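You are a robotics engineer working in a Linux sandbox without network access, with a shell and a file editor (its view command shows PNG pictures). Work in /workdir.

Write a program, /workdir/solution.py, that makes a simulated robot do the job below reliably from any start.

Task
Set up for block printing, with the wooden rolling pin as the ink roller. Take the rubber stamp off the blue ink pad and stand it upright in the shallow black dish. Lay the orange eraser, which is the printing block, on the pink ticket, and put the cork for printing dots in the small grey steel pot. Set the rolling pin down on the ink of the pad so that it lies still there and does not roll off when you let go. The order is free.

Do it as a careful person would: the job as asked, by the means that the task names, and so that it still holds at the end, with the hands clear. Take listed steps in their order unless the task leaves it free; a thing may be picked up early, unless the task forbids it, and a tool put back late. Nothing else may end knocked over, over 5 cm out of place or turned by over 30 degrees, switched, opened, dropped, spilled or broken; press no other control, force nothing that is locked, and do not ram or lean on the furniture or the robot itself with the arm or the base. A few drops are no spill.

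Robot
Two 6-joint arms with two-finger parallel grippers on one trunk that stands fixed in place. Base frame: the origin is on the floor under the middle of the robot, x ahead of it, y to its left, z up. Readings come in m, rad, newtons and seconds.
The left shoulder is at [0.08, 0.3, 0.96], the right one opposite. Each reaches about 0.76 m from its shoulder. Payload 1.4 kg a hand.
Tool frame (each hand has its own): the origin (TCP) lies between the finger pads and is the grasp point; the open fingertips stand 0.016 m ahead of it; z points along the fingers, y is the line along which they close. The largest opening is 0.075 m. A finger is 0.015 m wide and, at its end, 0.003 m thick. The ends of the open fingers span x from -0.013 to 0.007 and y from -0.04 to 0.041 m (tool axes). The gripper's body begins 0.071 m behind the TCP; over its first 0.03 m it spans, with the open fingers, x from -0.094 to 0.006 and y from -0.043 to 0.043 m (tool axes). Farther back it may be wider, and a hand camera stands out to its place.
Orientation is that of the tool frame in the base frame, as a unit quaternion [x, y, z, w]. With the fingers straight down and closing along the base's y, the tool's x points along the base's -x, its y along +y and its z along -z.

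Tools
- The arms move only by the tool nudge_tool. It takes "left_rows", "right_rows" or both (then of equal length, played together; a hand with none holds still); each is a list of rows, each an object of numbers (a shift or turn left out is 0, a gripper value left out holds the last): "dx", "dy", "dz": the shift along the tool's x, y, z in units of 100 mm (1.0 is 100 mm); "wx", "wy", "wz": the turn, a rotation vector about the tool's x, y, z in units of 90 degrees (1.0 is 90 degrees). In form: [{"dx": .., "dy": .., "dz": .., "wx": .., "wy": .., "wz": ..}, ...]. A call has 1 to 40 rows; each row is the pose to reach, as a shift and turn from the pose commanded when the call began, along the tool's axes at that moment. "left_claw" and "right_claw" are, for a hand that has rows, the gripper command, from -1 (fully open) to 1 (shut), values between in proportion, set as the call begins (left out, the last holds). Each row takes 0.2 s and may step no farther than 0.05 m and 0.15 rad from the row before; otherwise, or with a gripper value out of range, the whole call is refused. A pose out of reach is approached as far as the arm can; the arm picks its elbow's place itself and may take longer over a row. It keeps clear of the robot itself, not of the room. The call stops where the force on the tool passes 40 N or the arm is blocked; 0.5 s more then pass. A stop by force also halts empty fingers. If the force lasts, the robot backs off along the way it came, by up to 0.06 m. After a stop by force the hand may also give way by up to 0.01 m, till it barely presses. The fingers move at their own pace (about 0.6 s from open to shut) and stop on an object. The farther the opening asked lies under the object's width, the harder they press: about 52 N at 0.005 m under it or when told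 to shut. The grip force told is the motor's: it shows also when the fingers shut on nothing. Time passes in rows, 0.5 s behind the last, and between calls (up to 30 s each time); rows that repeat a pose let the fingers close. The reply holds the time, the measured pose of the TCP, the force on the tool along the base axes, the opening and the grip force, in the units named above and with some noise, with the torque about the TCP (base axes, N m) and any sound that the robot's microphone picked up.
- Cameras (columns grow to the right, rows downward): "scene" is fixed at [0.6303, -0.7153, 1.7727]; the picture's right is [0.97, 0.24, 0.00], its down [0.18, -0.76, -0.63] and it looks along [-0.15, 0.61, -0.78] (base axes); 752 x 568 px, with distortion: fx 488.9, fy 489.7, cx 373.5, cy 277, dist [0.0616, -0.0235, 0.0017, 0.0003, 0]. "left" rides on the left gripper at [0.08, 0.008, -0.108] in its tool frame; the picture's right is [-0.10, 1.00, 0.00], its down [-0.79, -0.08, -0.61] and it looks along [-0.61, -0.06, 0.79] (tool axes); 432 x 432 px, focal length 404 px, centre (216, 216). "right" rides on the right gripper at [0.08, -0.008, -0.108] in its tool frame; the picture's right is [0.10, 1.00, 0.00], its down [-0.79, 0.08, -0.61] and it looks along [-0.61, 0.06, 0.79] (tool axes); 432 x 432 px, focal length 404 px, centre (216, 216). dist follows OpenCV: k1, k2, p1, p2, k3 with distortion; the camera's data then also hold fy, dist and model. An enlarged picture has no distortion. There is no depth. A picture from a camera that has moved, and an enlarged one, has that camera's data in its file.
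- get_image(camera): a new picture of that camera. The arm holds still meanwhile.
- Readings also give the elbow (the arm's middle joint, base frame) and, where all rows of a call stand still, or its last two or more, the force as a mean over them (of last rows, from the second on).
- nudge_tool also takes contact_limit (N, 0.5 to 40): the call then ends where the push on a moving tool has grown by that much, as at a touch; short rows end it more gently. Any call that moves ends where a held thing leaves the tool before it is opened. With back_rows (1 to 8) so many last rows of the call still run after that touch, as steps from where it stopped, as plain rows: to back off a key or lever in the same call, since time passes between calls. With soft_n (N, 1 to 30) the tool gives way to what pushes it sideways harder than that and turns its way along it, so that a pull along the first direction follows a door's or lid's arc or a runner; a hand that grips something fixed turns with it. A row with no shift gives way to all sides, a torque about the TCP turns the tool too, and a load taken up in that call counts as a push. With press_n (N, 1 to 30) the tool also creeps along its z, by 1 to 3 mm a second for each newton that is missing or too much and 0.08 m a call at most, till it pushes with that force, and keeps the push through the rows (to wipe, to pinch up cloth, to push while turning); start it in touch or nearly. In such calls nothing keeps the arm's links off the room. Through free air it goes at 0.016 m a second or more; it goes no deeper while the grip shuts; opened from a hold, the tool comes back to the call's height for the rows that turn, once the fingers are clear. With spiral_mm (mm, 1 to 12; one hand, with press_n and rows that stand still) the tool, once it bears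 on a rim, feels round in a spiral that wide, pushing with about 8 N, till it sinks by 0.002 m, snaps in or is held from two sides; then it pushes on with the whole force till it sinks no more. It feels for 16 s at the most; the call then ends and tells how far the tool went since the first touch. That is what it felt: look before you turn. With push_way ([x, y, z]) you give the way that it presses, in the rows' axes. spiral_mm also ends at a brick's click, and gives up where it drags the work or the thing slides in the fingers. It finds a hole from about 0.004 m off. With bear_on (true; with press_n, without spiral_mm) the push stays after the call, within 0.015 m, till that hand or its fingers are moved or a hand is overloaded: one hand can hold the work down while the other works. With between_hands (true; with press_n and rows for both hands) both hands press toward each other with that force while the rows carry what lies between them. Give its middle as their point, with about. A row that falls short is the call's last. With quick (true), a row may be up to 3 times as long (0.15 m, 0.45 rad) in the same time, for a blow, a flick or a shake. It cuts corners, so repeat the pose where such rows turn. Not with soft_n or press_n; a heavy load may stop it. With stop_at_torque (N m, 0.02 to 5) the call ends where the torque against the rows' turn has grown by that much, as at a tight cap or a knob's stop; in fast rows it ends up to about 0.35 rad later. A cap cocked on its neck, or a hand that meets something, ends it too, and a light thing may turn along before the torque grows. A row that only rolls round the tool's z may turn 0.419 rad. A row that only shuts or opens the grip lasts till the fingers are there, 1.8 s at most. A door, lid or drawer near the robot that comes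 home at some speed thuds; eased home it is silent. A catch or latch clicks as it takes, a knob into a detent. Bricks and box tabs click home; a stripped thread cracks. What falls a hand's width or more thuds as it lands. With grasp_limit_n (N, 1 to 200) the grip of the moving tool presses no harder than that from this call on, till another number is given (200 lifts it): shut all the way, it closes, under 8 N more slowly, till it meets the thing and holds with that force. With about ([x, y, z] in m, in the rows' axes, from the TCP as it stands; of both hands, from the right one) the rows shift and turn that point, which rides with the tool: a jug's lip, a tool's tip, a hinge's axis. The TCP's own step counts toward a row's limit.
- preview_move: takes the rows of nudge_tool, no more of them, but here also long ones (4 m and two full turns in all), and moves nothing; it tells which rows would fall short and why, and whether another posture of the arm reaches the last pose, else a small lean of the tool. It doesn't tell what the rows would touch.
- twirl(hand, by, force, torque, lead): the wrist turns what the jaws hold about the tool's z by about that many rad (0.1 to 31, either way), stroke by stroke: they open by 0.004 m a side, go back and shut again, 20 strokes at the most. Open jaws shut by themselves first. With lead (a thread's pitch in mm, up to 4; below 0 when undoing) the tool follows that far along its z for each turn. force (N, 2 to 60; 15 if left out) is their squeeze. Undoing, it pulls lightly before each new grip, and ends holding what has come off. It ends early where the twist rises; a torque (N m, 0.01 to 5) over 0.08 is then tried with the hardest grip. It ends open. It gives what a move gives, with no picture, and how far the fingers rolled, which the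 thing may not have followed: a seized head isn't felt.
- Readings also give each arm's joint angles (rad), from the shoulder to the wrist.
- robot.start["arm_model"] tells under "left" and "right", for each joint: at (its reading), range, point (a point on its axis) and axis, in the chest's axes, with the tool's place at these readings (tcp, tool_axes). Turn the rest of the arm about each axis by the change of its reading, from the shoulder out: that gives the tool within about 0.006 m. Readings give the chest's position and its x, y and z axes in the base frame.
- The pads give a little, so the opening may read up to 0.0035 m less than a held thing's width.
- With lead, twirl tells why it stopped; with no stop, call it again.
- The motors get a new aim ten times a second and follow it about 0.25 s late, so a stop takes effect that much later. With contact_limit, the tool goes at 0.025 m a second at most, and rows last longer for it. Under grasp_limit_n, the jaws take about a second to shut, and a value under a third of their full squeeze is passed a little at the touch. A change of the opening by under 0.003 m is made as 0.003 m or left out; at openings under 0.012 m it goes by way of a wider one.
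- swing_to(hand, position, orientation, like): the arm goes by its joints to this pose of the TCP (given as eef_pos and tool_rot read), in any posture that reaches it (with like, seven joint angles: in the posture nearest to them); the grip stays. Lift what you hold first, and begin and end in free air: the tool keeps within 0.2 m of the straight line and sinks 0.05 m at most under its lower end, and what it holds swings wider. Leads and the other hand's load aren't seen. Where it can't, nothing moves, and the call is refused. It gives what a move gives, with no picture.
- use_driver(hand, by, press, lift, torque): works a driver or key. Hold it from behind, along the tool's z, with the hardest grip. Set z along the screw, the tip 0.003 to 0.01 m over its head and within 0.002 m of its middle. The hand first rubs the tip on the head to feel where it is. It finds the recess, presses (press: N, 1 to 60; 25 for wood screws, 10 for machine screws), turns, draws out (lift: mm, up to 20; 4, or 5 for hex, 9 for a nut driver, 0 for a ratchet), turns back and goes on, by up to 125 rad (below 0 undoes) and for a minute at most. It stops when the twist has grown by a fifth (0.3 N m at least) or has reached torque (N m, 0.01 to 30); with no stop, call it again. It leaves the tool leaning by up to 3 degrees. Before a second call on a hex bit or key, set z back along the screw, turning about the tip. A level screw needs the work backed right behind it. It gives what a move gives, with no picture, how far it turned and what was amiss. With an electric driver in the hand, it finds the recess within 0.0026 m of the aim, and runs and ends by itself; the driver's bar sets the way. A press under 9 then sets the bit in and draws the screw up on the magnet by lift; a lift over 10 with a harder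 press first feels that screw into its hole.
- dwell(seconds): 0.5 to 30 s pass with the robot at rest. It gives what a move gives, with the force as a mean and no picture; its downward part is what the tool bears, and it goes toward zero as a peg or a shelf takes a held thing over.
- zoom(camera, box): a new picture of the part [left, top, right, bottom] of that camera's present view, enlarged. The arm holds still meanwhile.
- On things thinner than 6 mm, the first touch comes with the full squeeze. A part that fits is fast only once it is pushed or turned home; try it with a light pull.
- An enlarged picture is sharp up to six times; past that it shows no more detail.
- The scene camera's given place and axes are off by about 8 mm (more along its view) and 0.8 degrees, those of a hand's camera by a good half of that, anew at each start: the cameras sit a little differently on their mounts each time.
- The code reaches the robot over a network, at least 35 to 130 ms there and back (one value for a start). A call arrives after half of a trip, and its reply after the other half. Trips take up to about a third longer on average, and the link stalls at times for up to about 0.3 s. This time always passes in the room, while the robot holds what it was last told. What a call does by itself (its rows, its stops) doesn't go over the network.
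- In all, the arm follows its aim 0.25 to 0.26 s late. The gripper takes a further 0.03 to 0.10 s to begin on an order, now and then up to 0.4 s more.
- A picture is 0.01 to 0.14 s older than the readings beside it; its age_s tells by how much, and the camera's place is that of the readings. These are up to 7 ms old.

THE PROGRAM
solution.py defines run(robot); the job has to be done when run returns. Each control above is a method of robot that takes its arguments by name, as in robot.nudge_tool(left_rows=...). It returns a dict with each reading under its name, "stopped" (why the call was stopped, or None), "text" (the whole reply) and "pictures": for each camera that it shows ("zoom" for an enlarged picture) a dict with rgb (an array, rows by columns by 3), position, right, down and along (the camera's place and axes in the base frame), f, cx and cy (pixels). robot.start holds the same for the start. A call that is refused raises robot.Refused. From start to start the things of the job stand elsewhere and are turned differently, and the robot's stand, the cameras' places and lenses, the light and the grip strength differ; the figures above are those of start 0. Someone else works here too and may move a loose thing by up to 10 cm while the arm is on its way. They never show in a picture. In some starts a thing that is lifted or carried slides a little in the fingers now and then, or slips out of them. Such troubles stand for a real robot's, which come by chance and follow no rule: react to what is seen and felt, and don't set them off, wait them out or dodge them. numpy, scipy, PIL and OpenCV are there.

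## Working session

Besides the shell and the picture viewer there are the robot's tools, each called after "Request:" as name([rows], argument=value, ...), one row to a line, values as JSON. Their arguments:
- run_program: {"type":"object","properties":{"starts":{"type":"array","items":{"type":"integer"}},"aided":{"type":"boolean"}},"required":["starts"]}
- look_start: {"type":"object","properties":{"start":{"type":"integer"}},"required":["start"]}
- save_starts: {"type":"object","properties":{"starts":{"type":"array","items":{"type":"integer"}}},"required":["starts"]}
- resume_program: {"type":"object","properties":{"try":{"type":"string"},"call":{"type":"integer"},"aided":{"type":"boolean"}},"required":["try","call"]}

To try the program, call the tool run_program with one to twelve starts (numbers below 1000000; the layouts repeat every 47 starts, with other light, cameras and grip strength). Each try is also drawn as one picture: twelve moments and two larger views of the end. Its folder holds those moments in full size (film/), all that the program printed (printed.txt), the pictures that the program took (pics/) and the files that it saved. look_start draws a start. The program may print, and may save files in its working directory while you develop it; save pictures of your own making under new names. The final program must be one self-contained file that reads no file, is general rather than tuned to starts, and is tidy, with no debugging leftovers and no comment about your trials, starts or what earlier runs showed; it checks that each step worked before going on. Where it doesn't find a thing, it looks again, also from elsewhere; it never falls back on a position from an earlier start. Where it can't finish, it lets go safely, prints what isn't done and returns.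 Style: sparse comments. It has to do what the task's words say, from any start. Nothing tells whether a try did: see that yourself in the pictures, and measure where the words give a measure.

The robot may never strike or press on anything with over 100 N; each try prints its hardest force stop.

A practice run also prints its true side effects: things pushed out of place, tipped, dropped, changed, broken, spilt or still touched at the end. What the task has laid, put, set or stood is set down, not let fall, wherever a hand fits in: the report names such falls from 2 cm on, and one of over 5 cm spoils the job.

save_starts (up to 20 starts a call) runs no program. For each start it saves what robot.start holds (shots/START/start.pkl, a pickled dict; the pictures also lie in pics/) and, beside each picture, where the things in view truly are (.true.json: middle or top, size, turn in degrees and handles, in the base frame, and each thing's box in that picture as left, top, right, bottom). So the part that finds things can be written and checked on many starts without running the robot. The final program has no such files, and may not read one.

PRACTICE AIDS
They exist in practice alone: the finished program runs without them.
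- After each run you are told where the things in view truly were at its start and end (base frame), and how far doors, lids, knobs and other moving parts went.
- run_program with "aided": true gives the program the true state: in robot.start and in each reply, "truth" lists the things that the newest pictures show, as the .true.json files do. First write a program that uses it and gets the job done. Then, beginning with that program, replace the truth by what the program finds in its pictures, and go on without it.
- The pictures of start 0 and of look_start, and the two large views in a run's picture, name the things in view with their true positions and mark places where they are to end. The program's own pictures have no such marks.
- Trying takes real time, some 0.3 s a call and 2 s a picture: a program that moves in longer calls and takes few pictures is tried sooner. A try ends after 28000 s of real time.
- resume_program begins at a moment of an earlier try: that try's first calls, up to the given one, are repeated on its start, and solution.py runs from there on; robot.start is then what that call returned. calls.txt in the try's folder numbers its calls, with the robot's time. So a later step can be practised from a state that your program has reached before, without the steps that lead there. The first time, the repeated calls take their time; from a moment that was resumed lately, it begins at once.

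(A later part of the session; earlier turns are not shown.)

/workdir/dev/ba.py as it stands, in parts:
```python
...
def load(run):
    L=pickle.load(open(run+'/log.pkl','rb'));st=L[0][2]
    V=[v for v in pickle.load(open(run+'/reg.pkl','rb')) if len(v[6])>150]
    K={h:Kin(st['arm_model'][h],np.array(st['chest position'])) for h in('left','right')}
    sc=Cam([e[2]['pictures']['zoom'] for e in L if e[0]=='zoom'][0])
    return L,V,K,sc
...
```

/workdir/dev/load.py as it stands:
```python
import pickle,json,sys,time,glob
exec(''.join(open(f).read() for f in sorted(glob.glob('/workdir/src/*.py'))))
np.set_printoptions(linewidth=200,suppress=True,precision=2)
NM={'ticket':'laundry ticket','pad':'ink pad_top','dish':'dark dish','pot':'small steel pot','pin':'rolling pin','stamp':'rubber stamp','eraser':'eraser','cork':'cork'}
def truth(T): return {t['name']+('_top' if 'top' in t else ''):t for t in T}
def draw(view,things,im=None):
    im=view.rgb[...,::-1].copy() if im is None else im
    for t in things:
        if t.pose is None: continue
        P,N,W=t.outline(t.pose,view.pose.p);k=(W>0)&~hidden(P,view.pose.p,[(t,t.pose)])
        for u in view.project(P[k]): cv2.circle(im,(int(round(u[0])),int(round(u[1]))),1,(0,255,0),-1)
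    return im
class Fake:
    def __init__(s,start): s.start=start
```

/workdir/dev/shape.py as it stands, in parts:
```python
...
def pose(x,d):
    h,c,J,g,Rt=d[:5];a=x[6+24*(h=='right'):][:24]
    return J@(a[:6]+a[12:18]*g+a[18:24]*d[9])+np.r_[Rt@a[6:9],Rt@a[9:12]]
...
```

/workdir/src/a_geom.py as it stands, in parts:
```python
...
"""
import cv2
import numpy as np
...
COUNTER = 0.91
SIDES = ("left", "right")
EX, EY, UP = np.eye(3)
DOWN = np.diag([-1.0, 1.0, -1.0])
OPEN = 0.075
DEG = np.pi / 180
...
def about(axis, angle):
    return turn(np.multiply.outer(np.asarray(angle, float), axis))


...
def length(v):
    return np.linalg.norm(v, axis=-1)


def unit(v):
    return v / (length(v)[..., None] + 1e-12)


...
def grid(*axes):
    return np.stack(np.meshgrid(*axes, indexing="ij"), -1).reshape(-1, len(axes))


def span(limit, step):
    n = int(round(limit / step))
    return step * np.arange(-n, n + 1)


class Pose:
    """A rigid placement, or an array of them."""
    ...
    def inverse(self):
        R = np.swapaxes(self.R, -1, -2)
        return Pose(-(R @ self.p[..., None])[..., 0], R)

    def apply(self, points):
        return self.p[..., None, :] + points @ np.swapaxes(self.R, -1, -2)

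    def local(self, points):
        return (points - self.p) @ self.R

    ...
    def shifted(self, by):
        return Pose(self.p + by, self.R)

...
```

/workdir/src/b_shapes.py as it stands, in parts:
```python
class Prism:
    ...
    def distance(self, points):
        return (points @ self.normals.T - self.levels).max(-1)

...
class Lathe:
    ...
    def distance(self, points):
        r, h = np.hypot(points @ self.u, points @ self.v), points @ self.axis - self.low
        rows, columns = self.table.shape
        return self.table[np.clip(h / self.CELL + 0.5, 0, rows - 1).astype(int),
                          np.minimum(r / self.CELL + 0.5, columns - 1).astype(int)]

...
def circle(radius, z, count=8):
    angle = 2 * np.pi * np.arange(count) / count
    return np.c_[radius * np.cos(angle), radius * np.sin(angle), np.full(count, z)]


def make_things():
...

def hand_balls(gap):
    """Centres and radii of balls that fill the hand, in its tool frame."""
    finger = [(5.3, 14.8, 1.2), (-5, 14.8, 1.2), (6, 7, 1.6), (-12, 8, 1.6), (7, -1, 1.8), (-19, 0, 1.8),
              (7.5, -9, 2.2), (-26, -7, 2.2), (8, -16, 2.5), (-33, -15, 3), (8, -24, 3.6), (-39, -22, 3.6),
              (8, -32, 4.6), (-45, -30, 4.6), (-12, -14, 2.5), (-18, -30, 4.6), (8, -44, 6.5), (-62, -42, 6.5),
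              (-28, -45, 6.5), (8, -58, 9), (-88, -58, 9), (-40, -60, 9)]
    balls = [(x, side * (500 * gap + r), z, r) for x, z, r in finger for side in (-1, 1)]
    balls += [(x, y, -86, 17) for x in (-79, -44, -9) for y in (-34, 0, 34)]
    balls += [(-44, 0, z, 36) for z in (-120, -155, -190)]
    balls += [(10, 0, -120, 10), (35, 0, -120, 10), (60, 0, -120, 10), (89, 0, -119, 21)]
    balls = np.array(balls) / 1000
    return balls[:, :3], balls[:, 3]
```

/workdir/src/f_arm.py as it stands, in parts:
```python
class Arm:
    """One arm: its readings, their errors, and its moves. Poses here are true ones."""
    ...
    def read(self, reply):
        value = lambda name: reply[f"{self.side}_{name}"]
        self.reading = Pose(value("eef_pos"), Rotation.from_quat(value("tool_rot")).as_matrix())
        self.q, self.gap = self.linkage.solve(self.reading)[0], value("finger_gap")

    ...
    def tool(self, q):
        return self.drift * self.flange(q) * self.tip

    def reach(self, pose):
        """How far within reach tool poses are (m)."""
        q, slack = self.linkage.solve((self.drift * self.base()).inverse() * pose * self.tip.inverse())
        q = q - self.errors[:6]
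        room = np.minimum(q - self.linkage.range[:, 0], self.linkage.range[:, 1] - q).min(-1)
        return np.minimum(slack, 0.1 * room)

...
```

```bash
cd /workdir; cat > /tmp/a.py <<'E'
exec(open('dev/load.py').read())
L=pickle.load(open('runs/010_start12/log.pkl','rb'))
for e in L:
    if e[0]=='note' and e[1]['side']=='left':
        n=e[1];f=lambda v:' '.join(f'{x:5.2f}' for x in np.clip(v/DEG,-9.99,9.99))
        print('mv',f(n['q']-n['q0']),'| hd',' '.join(f'{x:2.0f}' for x in n['heading']),'| aim-q',f(n['aim']-n['q']),'| err',f(n['q']-n['target']))
    if e[0]=='swing_to': print('swing',e[1]['hand'],e[2]['time'],np.array(e[1]['like'])-e[2][e[1]['hand']+'_joint angles'])
E
python3 /tmp/a.py
```

```text
mv  0.03 -7.48 -9.99  9.99 -0.00  0.03 | hd  1 -1 -1  1 -0  1 | aim-q  0.09 -0.61 -0.24  0.09 -0.00  0.14 | err  0.00  0.11 -0.16  0.28 -0.00  0.00
mv -9.99 -9.99 -9.99 -9.99 -0.55  0.33 | hd -1 -1 -1 -1 -1  1 | aim-q -0.15 -0.38  0.26 -0.23 -0.20  0.02 | err -0.03 -0.12 -0.66 -0.14 -0.16  0.26
swing left 9.4 [ 0.    0.    0.   -0.01  0.01  0.   -0.  ]
swing right 19.0 [ 0.    0.01  0.   -0.    0.    0.    0.  ]
mv  9.99  1.04 -0.90  0.69  0.07 -0.66 | hd  1  1 -1  1  1 -1 | aim-q  0.40 -0.31  0.12 -0.03  0.33  0.21 | err -0.23  0.81 -0.51  0.39  0.01 -0.48
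mv  9.99  9.99 -5.02 -1.20 -9.99 -9.99 | hd  1  1 -1 -1 -1 -1 | aim-q  0.19  0.34 -0.07  0.04 -0.30 -0.38 | err  0.21 -0.65  0.19 -0.81 -0.06  0.59
mv  9.99  6.09  9.99 -9.99  9.99  9.99 | hd  1  1  1 -1  1  1 | aim-q  0.24  0.62  0.08 -0.04  0.53  0.34 | err -0.05 -0.29  0.65  0.07 -0.13 -0.18
mv -9.99 -9.99  9.99  9.99 -5.63  9.99 | hd -1 -1  1  1 -1  1 | aim-q -0.17 -0.32 -0.01  0.15 -0.13  0.35 | err  0.06 -0.05  0.08  0.56 -0.04 -0.02
mv -9.99  9.99 -9.99  5.57 -9.99  9.99 | hd -1  1 -1  1 -1  1 | aim-q -0.22  0.35 -0.06 -0.25 -0.65  0.33 | err  0.05  0.33 -0.74  0.40  0.52  0.03
mv  9.99 -5.98  1.46  4.88  9.99  9.99 | hd  1 -1  1  1  1  1 | aim-q  0.20 -0.74  0.02  0.20  0.43  0.02 | err -0.08  0.08  0.72 -0.45 -0.38  0.31
mv  5.67 -9.99  9.99 -9.99 -5.69  9.99 | hd  1 -1  1 -1 -1  1 | aim-q  0.34 -1.11  1.36 -1.32  0.07  0.58 | err -0.14  0.38 -1.35  0.78 -0.34 -0.55
mv -9.99 -9.99 -9.99  9.99  5.54 -9.99 | hd -1 -1 -1  1  1 -1 | aim-q -0.32  0.07  0.09 -0.25 -0.42 -0.19 | err  0.32 -1.18  0.47 -0.34  1.19  0.23
mv  9.99  2.39 -0.28 -0.02 -2.32 -0.43 | hd  1  1 -1  1 -1 -1 | aim-q -0.01 -0.15 -0.10  0.11  0.01  0.01 | err  0.03  1.21  0.19 -0.36 -1.13 -0.20
mv -6.09  9.99  9.99  2.53  2.19  2.49 | hd -1  1  1  1  1  1 | aim-q -0.05  0.77 -0.11  0.10 -0.01  0.12 | err -0.29 -0.92  0.81  0.01  0.72  0.43
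mv  0.70  6.06 -2.76 -3.51 -0.80 -0.63 | hd  1  1 -1 -1 -1 -1 | aim-q  0.19  0.59 -0.53 -0.35 -0.39  0.00 | err  0.09  0.19 -0.38 -0.29 -0.32 -0.42
mv -0.18 -0.01  0.57  0.58  0.28  0.61 | hd -1 -1  1  1  1  1 | aim-q -0.04 -0.59  0.07  0.09  0.35  0.35 | err -0.09  0.18  0.19  0.29 -0.03  0.19
mv  0.14 -0.17 -0.95 -0.72  0.18 -0.23 | hd  1 -1 -1 -1  1 -1 | aim-q  0.19 -0.59  0.02 -0.22  0.21 -0.16 | err  0.06  0.00 -0.75 -0.43  0.14 -0.03
mv  0.04 -4.00 -1.64  6.67  0.15  0.04 | hd  1 -1 -1  1  1  1 | aim-q  0.20 -0.85 -0.35  0.22  0.30  0.45 | err  0.02  0.26  0.37  0.30 -0.09 -0.07
mv -0.60 -9.99  0.70 -1.33 -0.65 -0.13 | hd -1 -1  1 -1 -1 -1 | aim-q  0.02 -0.88 -0.08 -0.02  0.04 -0.13 | err -0.16  0.03  0.54 -0.50 -0.44  0.03
mv -4.30  9.99 -5.32 -9.99  1.55  0.50 | hd -1  1 -1 -1  1  1 | aim-q -0.09  0.51  0.07  0.05  0.05  0.02 | err  0.11 -0.39 -0.96 -0.07  0.68  0.39
mv -0.51  5.02 -0.26 -2.80 -1.25 -0.98 | hd -1  1 -1 -1 -1 -1 | aim-q -0.12  0.74 -0.26 -0.10 -0.19 -0.01 | err  0.03 -0.22  0.33  0.15 -0.46 -0.52
mv -0.09  0.29 -0.02 -0.31  0.71  0.70 | hd -1  1 -1 -1  1  1 | aim-q -0.06  0.67 -0.57  0.07  0.26  0.35 | err -0.06  0.07  0.31 -0.17  0.25  0.18
mv  0.16 -0.06 -0.04  0.48 -0.43 -0.11 | hd  0 -0 -1  1 -1 -1 | aim-q  0.03 -0.01 -0.83  0.49 -0.26 -0.27 | err  0.10  0.01  0.27  0.32 -0.18  0.08
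mv -0.12 -4.19 -1.00  6.32  0.65  0.55 | hd -0 -1 -1  1  1  1 | aim-q  0.03 -0.61 -1.16  0.98 -0.07 -0.12 | err -0.09  0.27  0.33 -0.49  0.51  0.39
mv  0.58 -9.99 -1.48  1.61 -0.74 -0.92 | hd  1 -1 -1  1 -1 -1 | aim-q  0.07 -0.73 -0.32  0.07 -0.22 -0.08 | err  0.20  0.11 -0.85  0.91 -0.55 -0.58
mv -5.73  9.99 -9.99 -9.99  0.82  0.93 | hd -1  1 -1 -1  1  1 | aim-q  0.02  1.17 -0.37  0.22  0.10  0.03 | err -0.29 -0.90  0.06 -0.89  0.38  0.44
mv  0.41  7.70 -4.65 -0.52 -0.78 -0.67 | hd  1  1 -1 -1 -1 -1 | aim-q  0.15  0.88 -0.54 -0.06 -0.22 -0.34 | err  0.22  0.29  0.17  0.27 -0.38 -0.18
mv -0.28 -0.02 -0.43 -0.58  0.54  0.07 | hd -1 -1 -1 -1  1  1 | aim-q -0.13 -0.39 -0.28  0.25  0.33  0.32 | err -0.06  0.27 -0.26 -0.30  0.15 -0.11
mv  0.15 -0.06  0.74  0.82 -0.28  0.30 | hd  0 -1  1  1 -1  1 | aim-q -0.01 -0.61  0.04  0.46 -0.24  0.13 | err  0.09  0.21  0.48  0.52 -0.13  0.19
mv  0.26 -5.41 -0.67  6.51 -0.21  0.06 | hd  1 -1 -1  1 -1  1 | aim-q -0.00 -1.15 -0.26  0.29 -0.12  0.35 | err  0.12  0.54 -0.50  0.18 -0.13 -0.22
mv -0.16 -9.99  0.87  0.51  0.46  0.55 | hd  0 -1  1  1  1  1 | aim-q  0.03 -1.21  0.02 -0.13  0.26  0.08 | err -0.13  0.06  0.51  0.42  0.32  0.27
mv -9.99 -9.99  8.77  9.99 -1.53 -2.62 | hd -1 -1  1  1 -1 -1 | aim-q -0.00  0.23  0.08 -0.41 -0.11 -0.13 | err -0.22 -1.44 -0.06  0.29 -0.34 -0.33
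```

```bash
cd /workdir; python3 - <<'E'
s=open('src/b_shapes.py').read()
a=s.index('def hand_balls')
s=s[:a]+'''def hand_balls():
    """Balls that fill the shut hand: centres, radii, and how each moves as the fingers open."""
    finger = [(5.3, 14.8, 1.2), (-5, 14.8, 1.2), (6, 7, 1.6), (-12, 8, 1.6), (7, -1, 1.8), (-19, 0, 1.8),
              (7.5, -9, 2.2), (-26, -7, 2.2), (8, -16, 2.5), (-33, -15, 3), (8, -24, 3.6), (-39, -22, 3.6),
              (8, -32, 4.6), (-45, -30, 4.6), (-12, -14, 2.5), (-18, -30, 4.6), (8, -44, 6.5), (-62, -42, 6.5),
              (-28, -45, 6.5), (8, -58, 9), (-88, -58, 9), (-40, -60, 9)]
    balls = [(x, side * r, z, r, side * 500) for x, z, r in finger for side in (-1, 1)]
    balls += [(x, y, -86, 17, 0) for x in (-79, -44, -9) for y in (-34, 0, 34)]
    balls += [(-44, 0, z, 36, 0) for z in (-120, -155, -190)]
    balls += [(x, 0, -120, r, 0) for x, r in ((10, 10), (35, 10), (60, 10), (89, 21))]
    balls = np.array(balls) / 1000
    return balls[:, :3], balls[:, 3], balls[:, 4:] * EY


BALLS, RADII, SPREAD = hand_balls()
IN_FINGER = SPREAD[:, 1] != 0


def hand_points(tools, gap):
    return tools.apply(BALLS + SPREAD * np.asarray(gap)[..., None, None])


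'''
open('src/b_shapes.py','w').write(s)
E
cat > src/g_plan.py <<'E'
# Ways to take each thing: places on it (mm), headings against its long axis and the most skew (degrees),
# width (mm), the lean that is still easy (degrees), and a cost.
GRIPS = {
    "stamp": [([(0, 0, 62)], np.arange(0, 360, 10), 0, 31, 14, 0)],
    "pin": [([(0, 0, 0)], [0, 180], 0, 55, 20, 0)],
    "eraser": [(grid(span(16, 8), [0], [0]), [0, 180], 35, 22, 8, 0), ([(0, 0, 0)], [90, 270], 5, 62, 3, 3)],
    "cork": [(grid(span(10, 5), [0], [0]), [0, 180], 30, 20, 12, 0), ([(0, 0, 0)], [90, 270], 10, 40, 6, 1.5)],
}
WIDTHS = {"stamp": 0.031, "pin": 0.055, "eraser": 0.022, "cork": 0.02}
GOALS = {"stamp": "dish", "cork": "pot", "eraser": "ticket", "pin": "pad"}
FLOORS = {"dish": 0.007, "pot": 0.003, "ticket": 0.002, "pad": 0.016}
Move = namedtuple("Move", "cost tool hover gap")


def attitude(heading, lean, tilt):
    """Fingers down, tilted forward about their closing line and leant sideways."""
    return about(UP, heading) @ about(EX, lean) @ about(EY, -tilt) @ DOWN


def shortfall(value, wanted, scale):
    return (np.maximum(wanted - value, 0) / scale) ** 2


def nearness(points, radii, obstacles):
    free = np.full(points.shape[:-2], 0.05)
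    for thing in obstacles:
        if length(points[..., ::5, :] - thing.pose.p).min() < thing.radius + 0.1:
            free = np.minimum(free, (thing.distance(points) - radii).min(-1))
    return free


def room(tools, gap, obstacles, fingers_low=True):
    """The free distance round the hand at each pose."""
    points = hand_points(tools, gap)
    height = points[..., 2] - RADII - COUNTER + 0.02 * fingers_low * IN_FINGER
    return np.minimum(height.min(-1), nearness(points, RADII, obstacles))


def grips(thing):
    """Yields sets of tool poses that take the thing alike, with their openings and costs."""
    for places, headings, most_skew, width, easy_lean, extra in GRIPS[thing.name]:
        places = np.array(places) / 1000
        place, heading, skew = grid(np.arange(len(places)), headings, span(most_skew, 5)).T
        centres, skew = thing.pose.apply(places)[place.astype(int)], skew * DEG
        heading = thing.pose.yaw + heading * DEG + skew
        flat = extra + (skew / (20 * DEG)) ** 2 + (places[place.astype(int), 0] / 0.014) ** 2
        for lean, tilt in grid(span(2 * easy_lean, easy_lean / 3), np.r_[-20:40:5, 40:53:2.5]) * DEG:
            R = attitude(heading, lean, tilt)
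            spare = 0.024 if thing.name == "stamp" else 0.02 - 0.02 * abs(lean) * (thing.name != "pin")
            gap = np.minimum(width / 1000 / np.cos(skew) + 0.024 * np.tan(abs(skew)) + spare, OPEN)
            if thing.name in ("stamp", "pin"):
                tools = Pose(centres - R @ [-0.004, 0, 0.002], R)
            else:
                tools = Pose(centres - R @ [0, 0, 0.01], R)
                low = (hand_points(tools, gap)[..., 2] - RADII)[:, IN_FINGER].min(-1)
                tools = tools.shifted(np.outer(thing.pose.apply(thing.skin)[:, 2].min() + 0.0005 - low, UP))
                closing = R[..., 1]
                aside = ((centres - tools.p) * closing).sum(-1) / (1 - closing[:, 2] ** 2)
                tools = tools.shifted(closing * [1, 1, 0] * aside[:, None])
            yield tools, gap, flat + (lean / (easy_lean * DEG)) ** 2 + (tilt / (45 * DEG)) ** 2


def resting(thing, spots, turns):
    """The thing's poses for every pair of a spot to rest on and a rotation, with the indices of both."""
    i, j = grid(np.arange(len(spots)), np.arange(len(turns))).T
    depth = (turns[:, 2] @ thing.skin.T).min(-1)
    return Pose(spots[i] - np.outer(depth[j], UP), turns[j]), i, j


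def goal_poses(thing, goal):
    """Poses in which the thing may be left on its goal, and their costs."""
    floor = goal.pose.shifted(UP * FLOORS[goal.name])
    if thing.name == "pin":
        offsets = grid(span(0.02, 0.01), span(0.008, 0.008), [0])
        yaw, flip, roll = grid(span(40, 5), [0, 180], span(45, 5)).T * DEG
        poses, i, j = resting(thing, floor.apply(offsets), about(UP, goal.pose.yaw + yaw + flip) @ about(EX, roll))
        return poses, (length(offsets / [0.015, 0.007, 1]) ** 2)[i] + (yaw[j] / (18 * DEG)) ** 2
    if thing.name == "stamp":
        offsets = np.vstack([circle(0, 0, 1), circle(0.009, 0)])
        yaw, roll, pitch = grid(np.arange(0, 360, 10), span(6, 6), span(6, 6)).T * DEG
        poses, i, j = resting(thing, floor.apply(offsets), about(UP, yaw) @ about(EX, roll) @ about(EY, pitch))
        return poses, 1.5 * (i > 0) + (np.hypot(roll, pitch)[j] / (4 * DEG)) ** 2
    offsets = grid(span(0.045, 0.015), span(0.024, 0.012), [0])
    yaw, roll, pitch = grid(np.arange(0, 360, 15), span(12, 12), span(10, 10)).T * DEG
    poses, i, j = resting(thing, floor.apply(offsets), about(UP, yaw) @ about(EX, roll) @ about(EY, pitch))
    corners = floor.local(poses.apply(grid([-0.031, 0.031], [-0.011, 0.011], [0])))
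    inside = ([0.0635, 0.038] - abs(corners[..., :2])).min((1, 2))
    return poses, (shortfall(inside, 0.006, 0.007) + (length(offsets)[i] / 0.03) ** 2
                   + (roll[j] / (10 * DEG)) ** 2 + (pitch[j] / (7 * DEG)) ** 2)


def pot_tools(arm, load, pot):
    """Tool poses that hold the cork low in the pot, and their costs."""
    way = pot.pose.p - arm.linkage.points[0]
    heading, lean, tilt, depth = grid(np.arctan2(way[1], way[0]) / DEG + span(110, 22), span(36, 6),
                                      np.arange(-18, 43, 6), [0.02, 0.026, 0.032, 0.038, 0.044]).T
    R = attitude(heading * DEG, lean * DEG, tilt * DEG)
    points = np.concatenate([hand_points(Pose(R=R), 0.03)[:, IN_FINGER], Pose(R=R).apply(load[::4])], 1)
    bottom = points[..., 2].min(1)
    inside = (points[..., 2] < (bottom + depth + 0.004)[:, None])[..., None]
    middle = (np.where(inside, points, -1).max(1) + np.where(inside, points, 1).min(1)) / 2
    tools = Pose(pot.pose.p + np.c_[-middle[:, :2], 0.065 - depth - bottom], R)
    fall = tools.apply(load[::4])[..., 2].min(1) - pot.pose.p[2] - FLOORS["pot"]
    return tools, (np.maximum(fall - 0.014, 0) / 0.008) ** 2 + (np.hypot(lean, tilt) / 30) ** 2


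def best_move(arm, tools, gap, cost, obstacles, rise, load=None, limit=np.inf, floor=None):
    """The cheapest tool pose that the arm reaches with room to spare, on its way in as well."""
    slack = arm.reach(tools)
    cost = np.where(slack > 0.003, cost + shortfall(slack, 0.012, 0.007), np.inf)
    gap, order, best = np.broadcast_to(gap, cost.shape), np.argsort(cost), None
    for first in range(0, min(len(order), 1500), 50):
        some = order[first:first + 50]
        some = some[cost[some] < limit]
        if not len(some):
            break
        ends = tools[some]
        inward, closing = unit((arm.linkage.points[0] - ends.p) * [1, 1, 0]), ends.R[..., 1]
        away = np.full_like(inward, np.nan)
        for slant in (0.9, 0.6, 0.4, 0.2, 0):
            way = UP + slant * inward
            way -= closing * (way * closing).sum(-1, keepdims=True)
            way *= rise / way[:, 2:]
            reached = arm.reach(ends.shifted(way)) > np.minimum(slack[some], 0.008) - 0.001
            away[reached] = way[reached]
        stages = ends.shifted(np.linspace(0, 1, 6)[:, None, None] * np.nan_to_num(away))
        free = room(stages, gap[some], obstacles).min(0)
        if load is not None:
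            beside = [thing for thing in obstacles if thing is not floor]
            free = np.minimum(free, nearness(stages.apply(load), 0, beside).min(0))
        total = cost[some] + shortfall(free, 0.009, 0.0035)
        total[(free < 0.002) | np.isnan(away[:, 0])] = np.inf
        i = total.argmin()
        if total[i] < limit:
            limit = total[i]
            best = Move(limit, ends[i], ends[i].shifted(away[i]), gap[some[i]])
    return best


def route(arm, q, gap, obstacles, load=None):
    """Joint waypoints to q, with the shoulder raised just enough to pass over everything."""
    best = -np.inf, None
    ends = arm.tool(np.array([arm.q, q]))
    for level in np.r_[0, ends.p[:, 2].min() + np.r_[0.02:0.13:0.02, 0.16, 0.2]]:
        lever = length((ends.p - arm.linkage.points[1])[:, :2])
        lifts = np.outer(np.maximum(level - ends.p[:, 2], 0) / lever, np.eye(6)[1])
        corners = np.array([arm.q, arm.q - lifts[0], q - lifts[1], q])
        tools = arm.tool(np.vstack([np.linspace(a, b, n) for a, b, n in zip(corners, corners[1:], (6, 50, 6))]))
        free = room(tools, gap, obstacles, fingers_low=False)
        if load is not None:
            points = tools.apply(load)
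            free = np.minimum.reduce([free, nearness(points, 0, obstacles), points[..., 2].min(-1) - COUNTER])
        gone = np.minimum(length(tools.p - ends.p[0]) * 0.3 + free[0], length(tools.p - ends.p[1]) * 0.3 + free[-1])
        spare = (free - np.minimum(gone - 0.004, 0.022)).min()
        if spare > best[0]:
            best = spare, corners[1:]
        if spare > 0:
            break
    return best[1]


class Planner:
    """Chooses grips and releases among the things as they stand."""

    def __init__(self, arms, things):
        self.arms, self.things = arms, things

    def obstacles(self, but=None):
        return [thing for thing in self.things.values() if thing.pose and thing.name != "ticket" and thing is not but]

    def pick(self, arm, thing, tools, gap, cost, limit=np.inf):
        rise = {"stamp": 0.045, "pin": 0.055}.get(thing.name, 0.04)
        return best_move(arm, tools, gap, cost, self.obstacles(), rise, limit=limit)

    def place(self, arm, thing, hold, width, poses, limit=np.inf):
        """The best release of the held thing, at one of the (poses, costs) or else in the pot."""
        goal, load = self.things[GOALS[thing.name]], hold.apply(thing.skin[::3])
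        gap = min(width + (0.02 if thing.name == "pin" else 0.012), OPEN)
        if poses is None:
            tools, cost = pot_tools(arm, hold.apply(thing.skin), goal)
            return best_move(arm, tools, gap - 0.003, cost, self.obstacles(thing), 0.06, load, limit)
        tools, cost = poses[0] * hold.inverse(), poses[1]
        if thing.name == "pin":
            cost = cost + (np.arcsin(tools.R[:, 2, 1]) / (18 * DEG)) ** 2
        rise = {"stamp": 0.045, "pin": 0.05}.get(thing.name, 0.035)
        return best_move(arm, tools, gap, cost, self.obstacles(thing), rise, load, limit, goal)

    def targets(self, thing):
        return None if thing.name == "cork" else goal_poses(thing, self.things[GOALS[thing.name]])

    def transfer(self, thing, poses, arms, limit=np.inf):
        """The cheapest (cost, arm, grip, release) that brings the thing to one of the poses."""
        options = []
        for tools, gap, cost in grips(thing):
            for arm in arms:
                reached = arm.reach(tools) > 0.003
                if reached.any():
                    options.append((cost[reached].min(), arm, tools, gap, cost))
        best, least = None, {}
        for bound, arm, *grip in sorted(options, key=lambda option: option[0]):
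            if bound >= limit:
                break
            if not (pick := self.pick(arm, thing, *grip, limit)):
                continue
            hold = pick.tool.inverse() * thing.pose
            width = np.ptp(hold.apply(thing.skin)[:, 1]) if pick.gap > 0.055 and thing.name == "eraser" else WIDTHS[thing.name]
            if place := self.place(arm, thing, hold, width, poses, limit - pick.cost):
                limit = pick.cost + place.cost
                best = limit, arm, pick, place
        return best


E
sed -i 's/^import cv2/from collections import namedtuple\n\nimport cv2/' src/a_geom.py
cat > dev/tplan.py <<'E'
exec(open('dev/load.py').read())
def layout(s):
    st=pickle.load(open(f'shots/{s}/start.pkl','rb'));T=truth(json.load(open(f'shots/{s}/pics/000_scene.true.json'))['things']);th=make_things()
    for n,t in th.items():
        if n=='pad': tr=T['ink pad'];c=np.array(tr['centre'])-about(UP,tr['yaw']*DEG)@[0,.036,0]
        else: tr=T[NM[n]];c=np.array(tr['centre'])
        t.pose=Pose([c[0],c[1],COUNTER+.014*(n=='stamp')],about(UP,(tr['yaw']+90*(n=='cork'))*DEG))*t.rests[-1 if n=='cork' else 0]
    return [Arm(Fake(st),h) for h in SIDES],th
def ang(R):
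    lean=np.arcsin(R[2,1]);h=np.arctan2(-R[0,1],R[1,1]);M=about(EX,-lean)@about(UP,-h)@R@DOWN
    return f'l{lean/DEG:.0f} t{-np.arctan2(M[0,2],M[0,0])/DEG:.0f}'
if __name__=='__main__':
  for s in map(int,sys.argv[1:]):
    arms,th=layout(s);P=Planner(arms,th);o=f'{s:2d}'
    for n in GOALS:
        t0=time.time();t=th[n];b=P.transfer(t,P.targets(t),arms,20)
        if b:
            c,a,pk,pl=b;o+=f' | {n[:2]} {a.side[0]} {pk.cost:.1f}+{pl.cost:.1f} {ang(pk.tool.R)}'+(f'>{ang(pl.tool.R)}' if n in('cork','pin') else '')
            t.pose=pl.tool*pk.tool.inverse()*t.pose
        else: o+=f' | {n[:2]} NONE';t.pose=None
        if time.time()-t0>5:o+=f' {time.time()-t0:.0f}s'
    print(o,flush=True)
E
export OMP_NUM_THREADS=1 OPENBLAS_NUM_THREADS=1; timeout 550 python3 dev/tplan.py $(seq 0 7) > /tmp/o1 & OMP_NUM_THREADS=1 timeout 550 python3 dev/tplan.py $(seq 8 15) >/tmp/o2; wait; cat /tmp/o1 /tmp/o2
```

```text
 0 | st r 0.9+0.0 l0 t42 | co l 0.7+1.3 l-4 t35>l-6 t12 | er r 6.4+1.4 l13 t50 | pi r 0.1+0.1 l0 t-15>l5 t-15
 1 | st r 0.9+0.1 l0 t42 | co l 1.2+0.8 l4 t48>l0 t12 6s | er l 2.3+0.0 l-3 t48 | pi r 0.0+0.2 l0 t-10>l5 t-10
 2 | st r 0.9+0.0 l0 t42 | co l 0.4+1.0 l-4 t-20>l0 t18 | er l 1.2+0.0 l0 t48 | pi l 0.3+0.2 l-7 t-20>l-7 t-20
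 3 | st r 0.8+0.0 l0 t40 | co l 2.6+2.7 l2 t45>l-6 t12 7s | er l 0.8+0.0 l0 t40 | pi r 0.1+0.1 l0 t-15>l5 t-15
 8 | st r 0.2+0.0 l0 t20 | co l 1.0+1.1 l4 t42>l-6 t12 7s | er l 1.1+0.0 l0 t45 | pi r 0.3+1.2 l0 t25>l0 t25
 9 | st r 1.1+0.0 l0 t48 | co l 1.0+0.7 l4 t-20>l-6 t18 | er l 1.7+0.0 l0 t42 | pi r 0.1+0.1 l0 t-15>l5 t-15
10 | st r 0.6+0.0 l0 t35 | co l 1.3+0.8 l-12 t-10>l0 t18 | er l 3.7+0.0 l8 t50 | pi l 0.3+0.4 l7 t-20>l-8 t-20
11 | st r 0.8+0.0 l0 t40 | co l 1.2+1.1 l12 t-5>l0 t18 7s | er l 6.4+0.0 l11 t50 | pi r 0.3+0.3 l0 t25>l-5 t25
12 | st r 1.0+0.0 l0 t45 | co l 0.2+2.4 l4 t10>l0 t18 9s | er l 1.0+0.0 l0 t40 | pi r 0.2+0.1 l0 t-20>l5 t-20
13 | st r 1.0+0.0 l0 t45 | co l 1.1+1.1 l0 t47>l0 t18 5s | er r 9.3+1.7 l-16 t45 | pi r 0.1+1.3 l0 t-15>l10 t-15
14 | st r 0.2+0.0 l0 t20 | co l 0.3+1.2 l4 t-10>l0 t18 7s | er l 1.0+0.0 l0 t45 | pi r 0.3+2.8 l-7 t20>l-2 t20 10s
15 | st r 0.3+0.0 l0 t25 | co l 5.3+0.5 l20 t50>l-12 t6 | er l 3.0+0.0 l5 t48 | pi r 0.4+0.7 l-7 t25>l-2 t25Traceback (most recent call last):
  File "/workdir/dev/tplan.py", line 14, in <module>
    arms,th=layout(s);P=Planner(arms,th);o=f'{s:2d}'
            ~~~~~~^^^
  File "/workdir/dev/tplan.py", line 5, in layout
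    if n=='pad': tr=T['ink pad'];c=np.array(tr['centre'])-about(UP,tr['yaw']*DEG)@[0,.036,0]
                    ~^^^^^^^^^^^
KeyError: 'ink pad'
```

```bash
cd /workdir; python3 - <<'E'
s=open('dev/tplan.py').read()
s=s.replace("tr=T['ink pad'];c=np.array(tr['centre'])-about(UP,tr['yaw']*DEG)@[0,.036,0]","tr=T['rubber stamp'];c=np.array(tr['centre'])")
open('dev/tplan.py','w').write(s)
E
export OMP_NUM_THREADS=1 OPENBLAS_NUM_THREADS=1; timeout 570 python3 dev/tplan.py $(seq 4 7) $(seq 16 29) > /tmp/o1 & timeout 570 python3 dev/tplan.py $(seq 30 46) >/tmp/o2; wait; cat /tmp/o1 /tmp/o2 | sed 's/ | /|/g'
```

```text
 4|st r 1.0+0.0 l0 t45|co l 0.7+1.3 l4 t35>l6 t12 12s|er l 8.2+0.0 l-16 t50|pi r 0.1+0.1 l0 t-15>l5 t-15
 5|st r 0.2+0.0 l0 t20|co l 3.1+2.5 l-2 t48>l6 t18|er l 0.9+0.0 l0 t42|pi r 0.2+0.8 l0 t20>l-5 t20
 6|st r 0.2+0.0 l0 t20|co l 1.2+0.8 l8 t-10>l0 t18|er l 1.1+0.0 l0 t45|pi r 0.3+2.6 l-7 t20>l-2 t20 6s
 7|st r 0.8+0.0 l0 t40|co l 4.8+0.9 l-20 t40>l0 t18|er l 1.2+0.0 l5 t30|pi r 0.1+0.2 l0 t-15>l5 t-15
16|st r 0.8+0.0 l0 t40|co l 3.8+1.0 l20 t-5>l0 t18 6s|er l 2.6+0.0 l11 t-10|pi r 0.1+0.2 l0 t-15>l5 t-15
17|st r 1.0+0.0 l0 t45|co l 1.0+1.3 l-8 t30>l-6 t12|er l 5.1+0.0 l11 t50|pi l 1.8+3.5 l13 t35>l13 t35
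18|st r 1.0+0.0 l0 t45|co l 3.4+0.8 l-12 t30>l-6 t6 9s|er l 0.6+0.0 l0 t35|pi r 0.2+0.1 l0 t-20>l5 t-20
19|st r 0.4+0.0 l0 t30|co l 1.1+1.0 l4 t35>l0 t12|er l 1.5+0.0 l0 t47|pi r 0.1+0.2 l0 t-15>l5 t-15
20|st r 0.8+0.0 l0 t40|co l 0.8+1.5 l4 t35>l0 t12|er l 1.0+0.0 l0 t42|pi r 0.4+0.9 l0 t30>l-5 t30
21|st r 0.6+0.0 l0 t35|co l 2.0+0.7 l12 t-20>l0 t18|er l 0.4+0.0 l0 t30|pi r 0.4+1.0 l0 t30>l-5 t30
22|st r 0.6+0.0 l0 t35|co l 0.4+1.1 l0 t-15>l0 t18|er l 1.1+0.0 l0 t48|pi r 1.4+0.9 l0 t35>l-5 t35
23|st r 0.8+0.0 l0 t40|co l 1.0+1.3 l0 t45>l-6 t12 8s|er l 4.5+0.2 l0 t45|pi r 0.4+0.5 l0 t30>l-5 t30
24|st r 0.6+0.0 l0 t35|co l 0.7+1.3 l-4 t35>l-6 t12|er l 0.7+0.0 l-3 t35|pi r 0.6+0.3 l-13 t-20>l7 t-20
25|st r 1.4+0.0 l0 t53|co l 0.3+1.0 l-4 t-15>l0 t18|er l 1.0+0.0 l0 t45|pi r 0.4+0.5 l0 t30>l-5 t30
26|st r 0.9+0.1 l0 t42|co l 3.6+2.1 l-6 t40>l0 t12 5s|er NONE|pi r 0.3+1.1 l7 t-20>l12 t-20
27|st r 0.4+0.0 l0 t30|co l 0.6+1.2 l8 t-10>l0 t18|er l 1.0+0.0 l0 t45|pi r 0.6+0.4 l7 t30>l-3 t30
28|st r 0.3+0.0 l0 t25|co l 1.7+0.7 l-12 t-20>l-6 t18|er l 1.9+0.0 l3 t48|pi r 0.2+0.3 l0 t-20>l0 t-20
29|st r 1.0+0.0 l0 t45|co l 0.9+2.9 l0 t42>l6 t24 18s|er l 6.1+0.0 l11 t50|pi r 0.2+0.2 l7 t-15>l7 t-15
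30|st r 0.8+0.0 l0 t40|co l 2.3+1.2 l-12 t35>l6 t12 7s|er l 4.6+0.0 l0 t48|pi r 0.1+0.1 l0 t-15>l5 t-15
31|st r 0.4+0.0 l0 t30|co l 1.7+2.3 l-8 t30>l-6 t18 6s|er l 5.7+0.0 l-8 t50|pi r 0.0+0.2 l0 t-10>l5 t-10
32|st r 1.1+0.0 l0 t45|co l 1.2+0.9 l8 t30>l0 t12 6s|er l 6.4+0.3 l3 t50|pi l 0.0+0.9 l0 t-5>l-10 t-5
33|st r 0.8+0.0 l0 t40|co l 1.5+0.4 l-4 t48>l0 t12|er l 4.7+0.0 l0 t48|pi r 0.0+0.2 l0 t-10>l5 t-10
34|st r 0.4+0.0 l0 t30|co l 0.8+1.6 l8 t-5>l0 t18|er l 0.9+0.0 l0 t42|pi r 0.6+0.4 l7 t30>l-3 t30
35|st r 0.6+0.0 l0 t35|co l 1.0+1.1 l-4 t42>l0 t18|er r 6.2+5.3 l-16 t43|pi r 0.1+0.2 l7 t-5>l7 t-5
36|st r 0.9+0.0 l0 t42|co l 0.7+3.2 l0 t30>l-12 t18|er l 4.3+0.0 l0 t40|pi r 0.4+0.5 l0 t30>l-5 t30
37|st r 1.0+0.0 l0 t45|co l 2.7+1.1 l16 t-5>l0 t24|er l 1.9+0.0 l0 t45|pi r 0.1+0.1 l0 t-15>l5 t-15
38|st r 0.4+0.0 l0 t30|co l 0.6+0.9 l8 t-10>l0 t18|er l 3.3+0.0 l8 t50|pi r 0.3+0.2 l0 t-20>l5 t-20
39|st r 0.6+0.0 l-5 t30|co l 0.9+1.3 l4 t40>l-6 t12 6s|er l 3.8+0.0 l8 t50|pi r 0.2+0.1 l0 t-20>l5 t-20
40|st r 0.4+0.0 l0 t30|co l 0.2+2.0 l-4 t-0>l0 t18 10s|er l 0.6+0.0 l0 t35|pi r 0.2+0.1 l0 t-20>l5 t-20
41|st r 0.6+0.0 l0 t35|co l 1.2+1.1 l4 t48>l0 t18|er r 0.8+3.3 l0 t40|pi r 0.1+0.2 l0 t-15>l5 t-15
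42|st r 0.4+0.0 l5 t25|co l 2.2+2.1 l-12 t42>l-18 t12 11s|er r 5.1+0.8 l13 t50|pi r 0.1+0.9 l7 t-5>l7 t-5
43|st r 0.9+0.0 l0 t42|co l 1.0+1.1 l4 t42>l-6 t12|er l 1.3+0.0 l0 t48|pi r 0.2+0.1 l0 t-20>l5 t-20
44|st r 0.8+0.0 l0 t40|co l 1.4+0.7 l-8 t-15>l0 t18|er l 6.4+0.0 l11 t50|pi r 0.2+0.1 l0 t-20>l5 t-20
45|st r 0.3+0.0 l0 t25|co l 1.0+0.9 l4 t35>l0 t12|er NONE|pi r 0.1+1.4 l0 t15>l-5 t15
46|st r 1.0+0.0 l0 t45|co l 0.8+1.4 l0 t40>l-6 t12 9s|er l 2.7+0.0 l-5 t45|pi l 0.4+2.7 l0 t30>l10 t30
```

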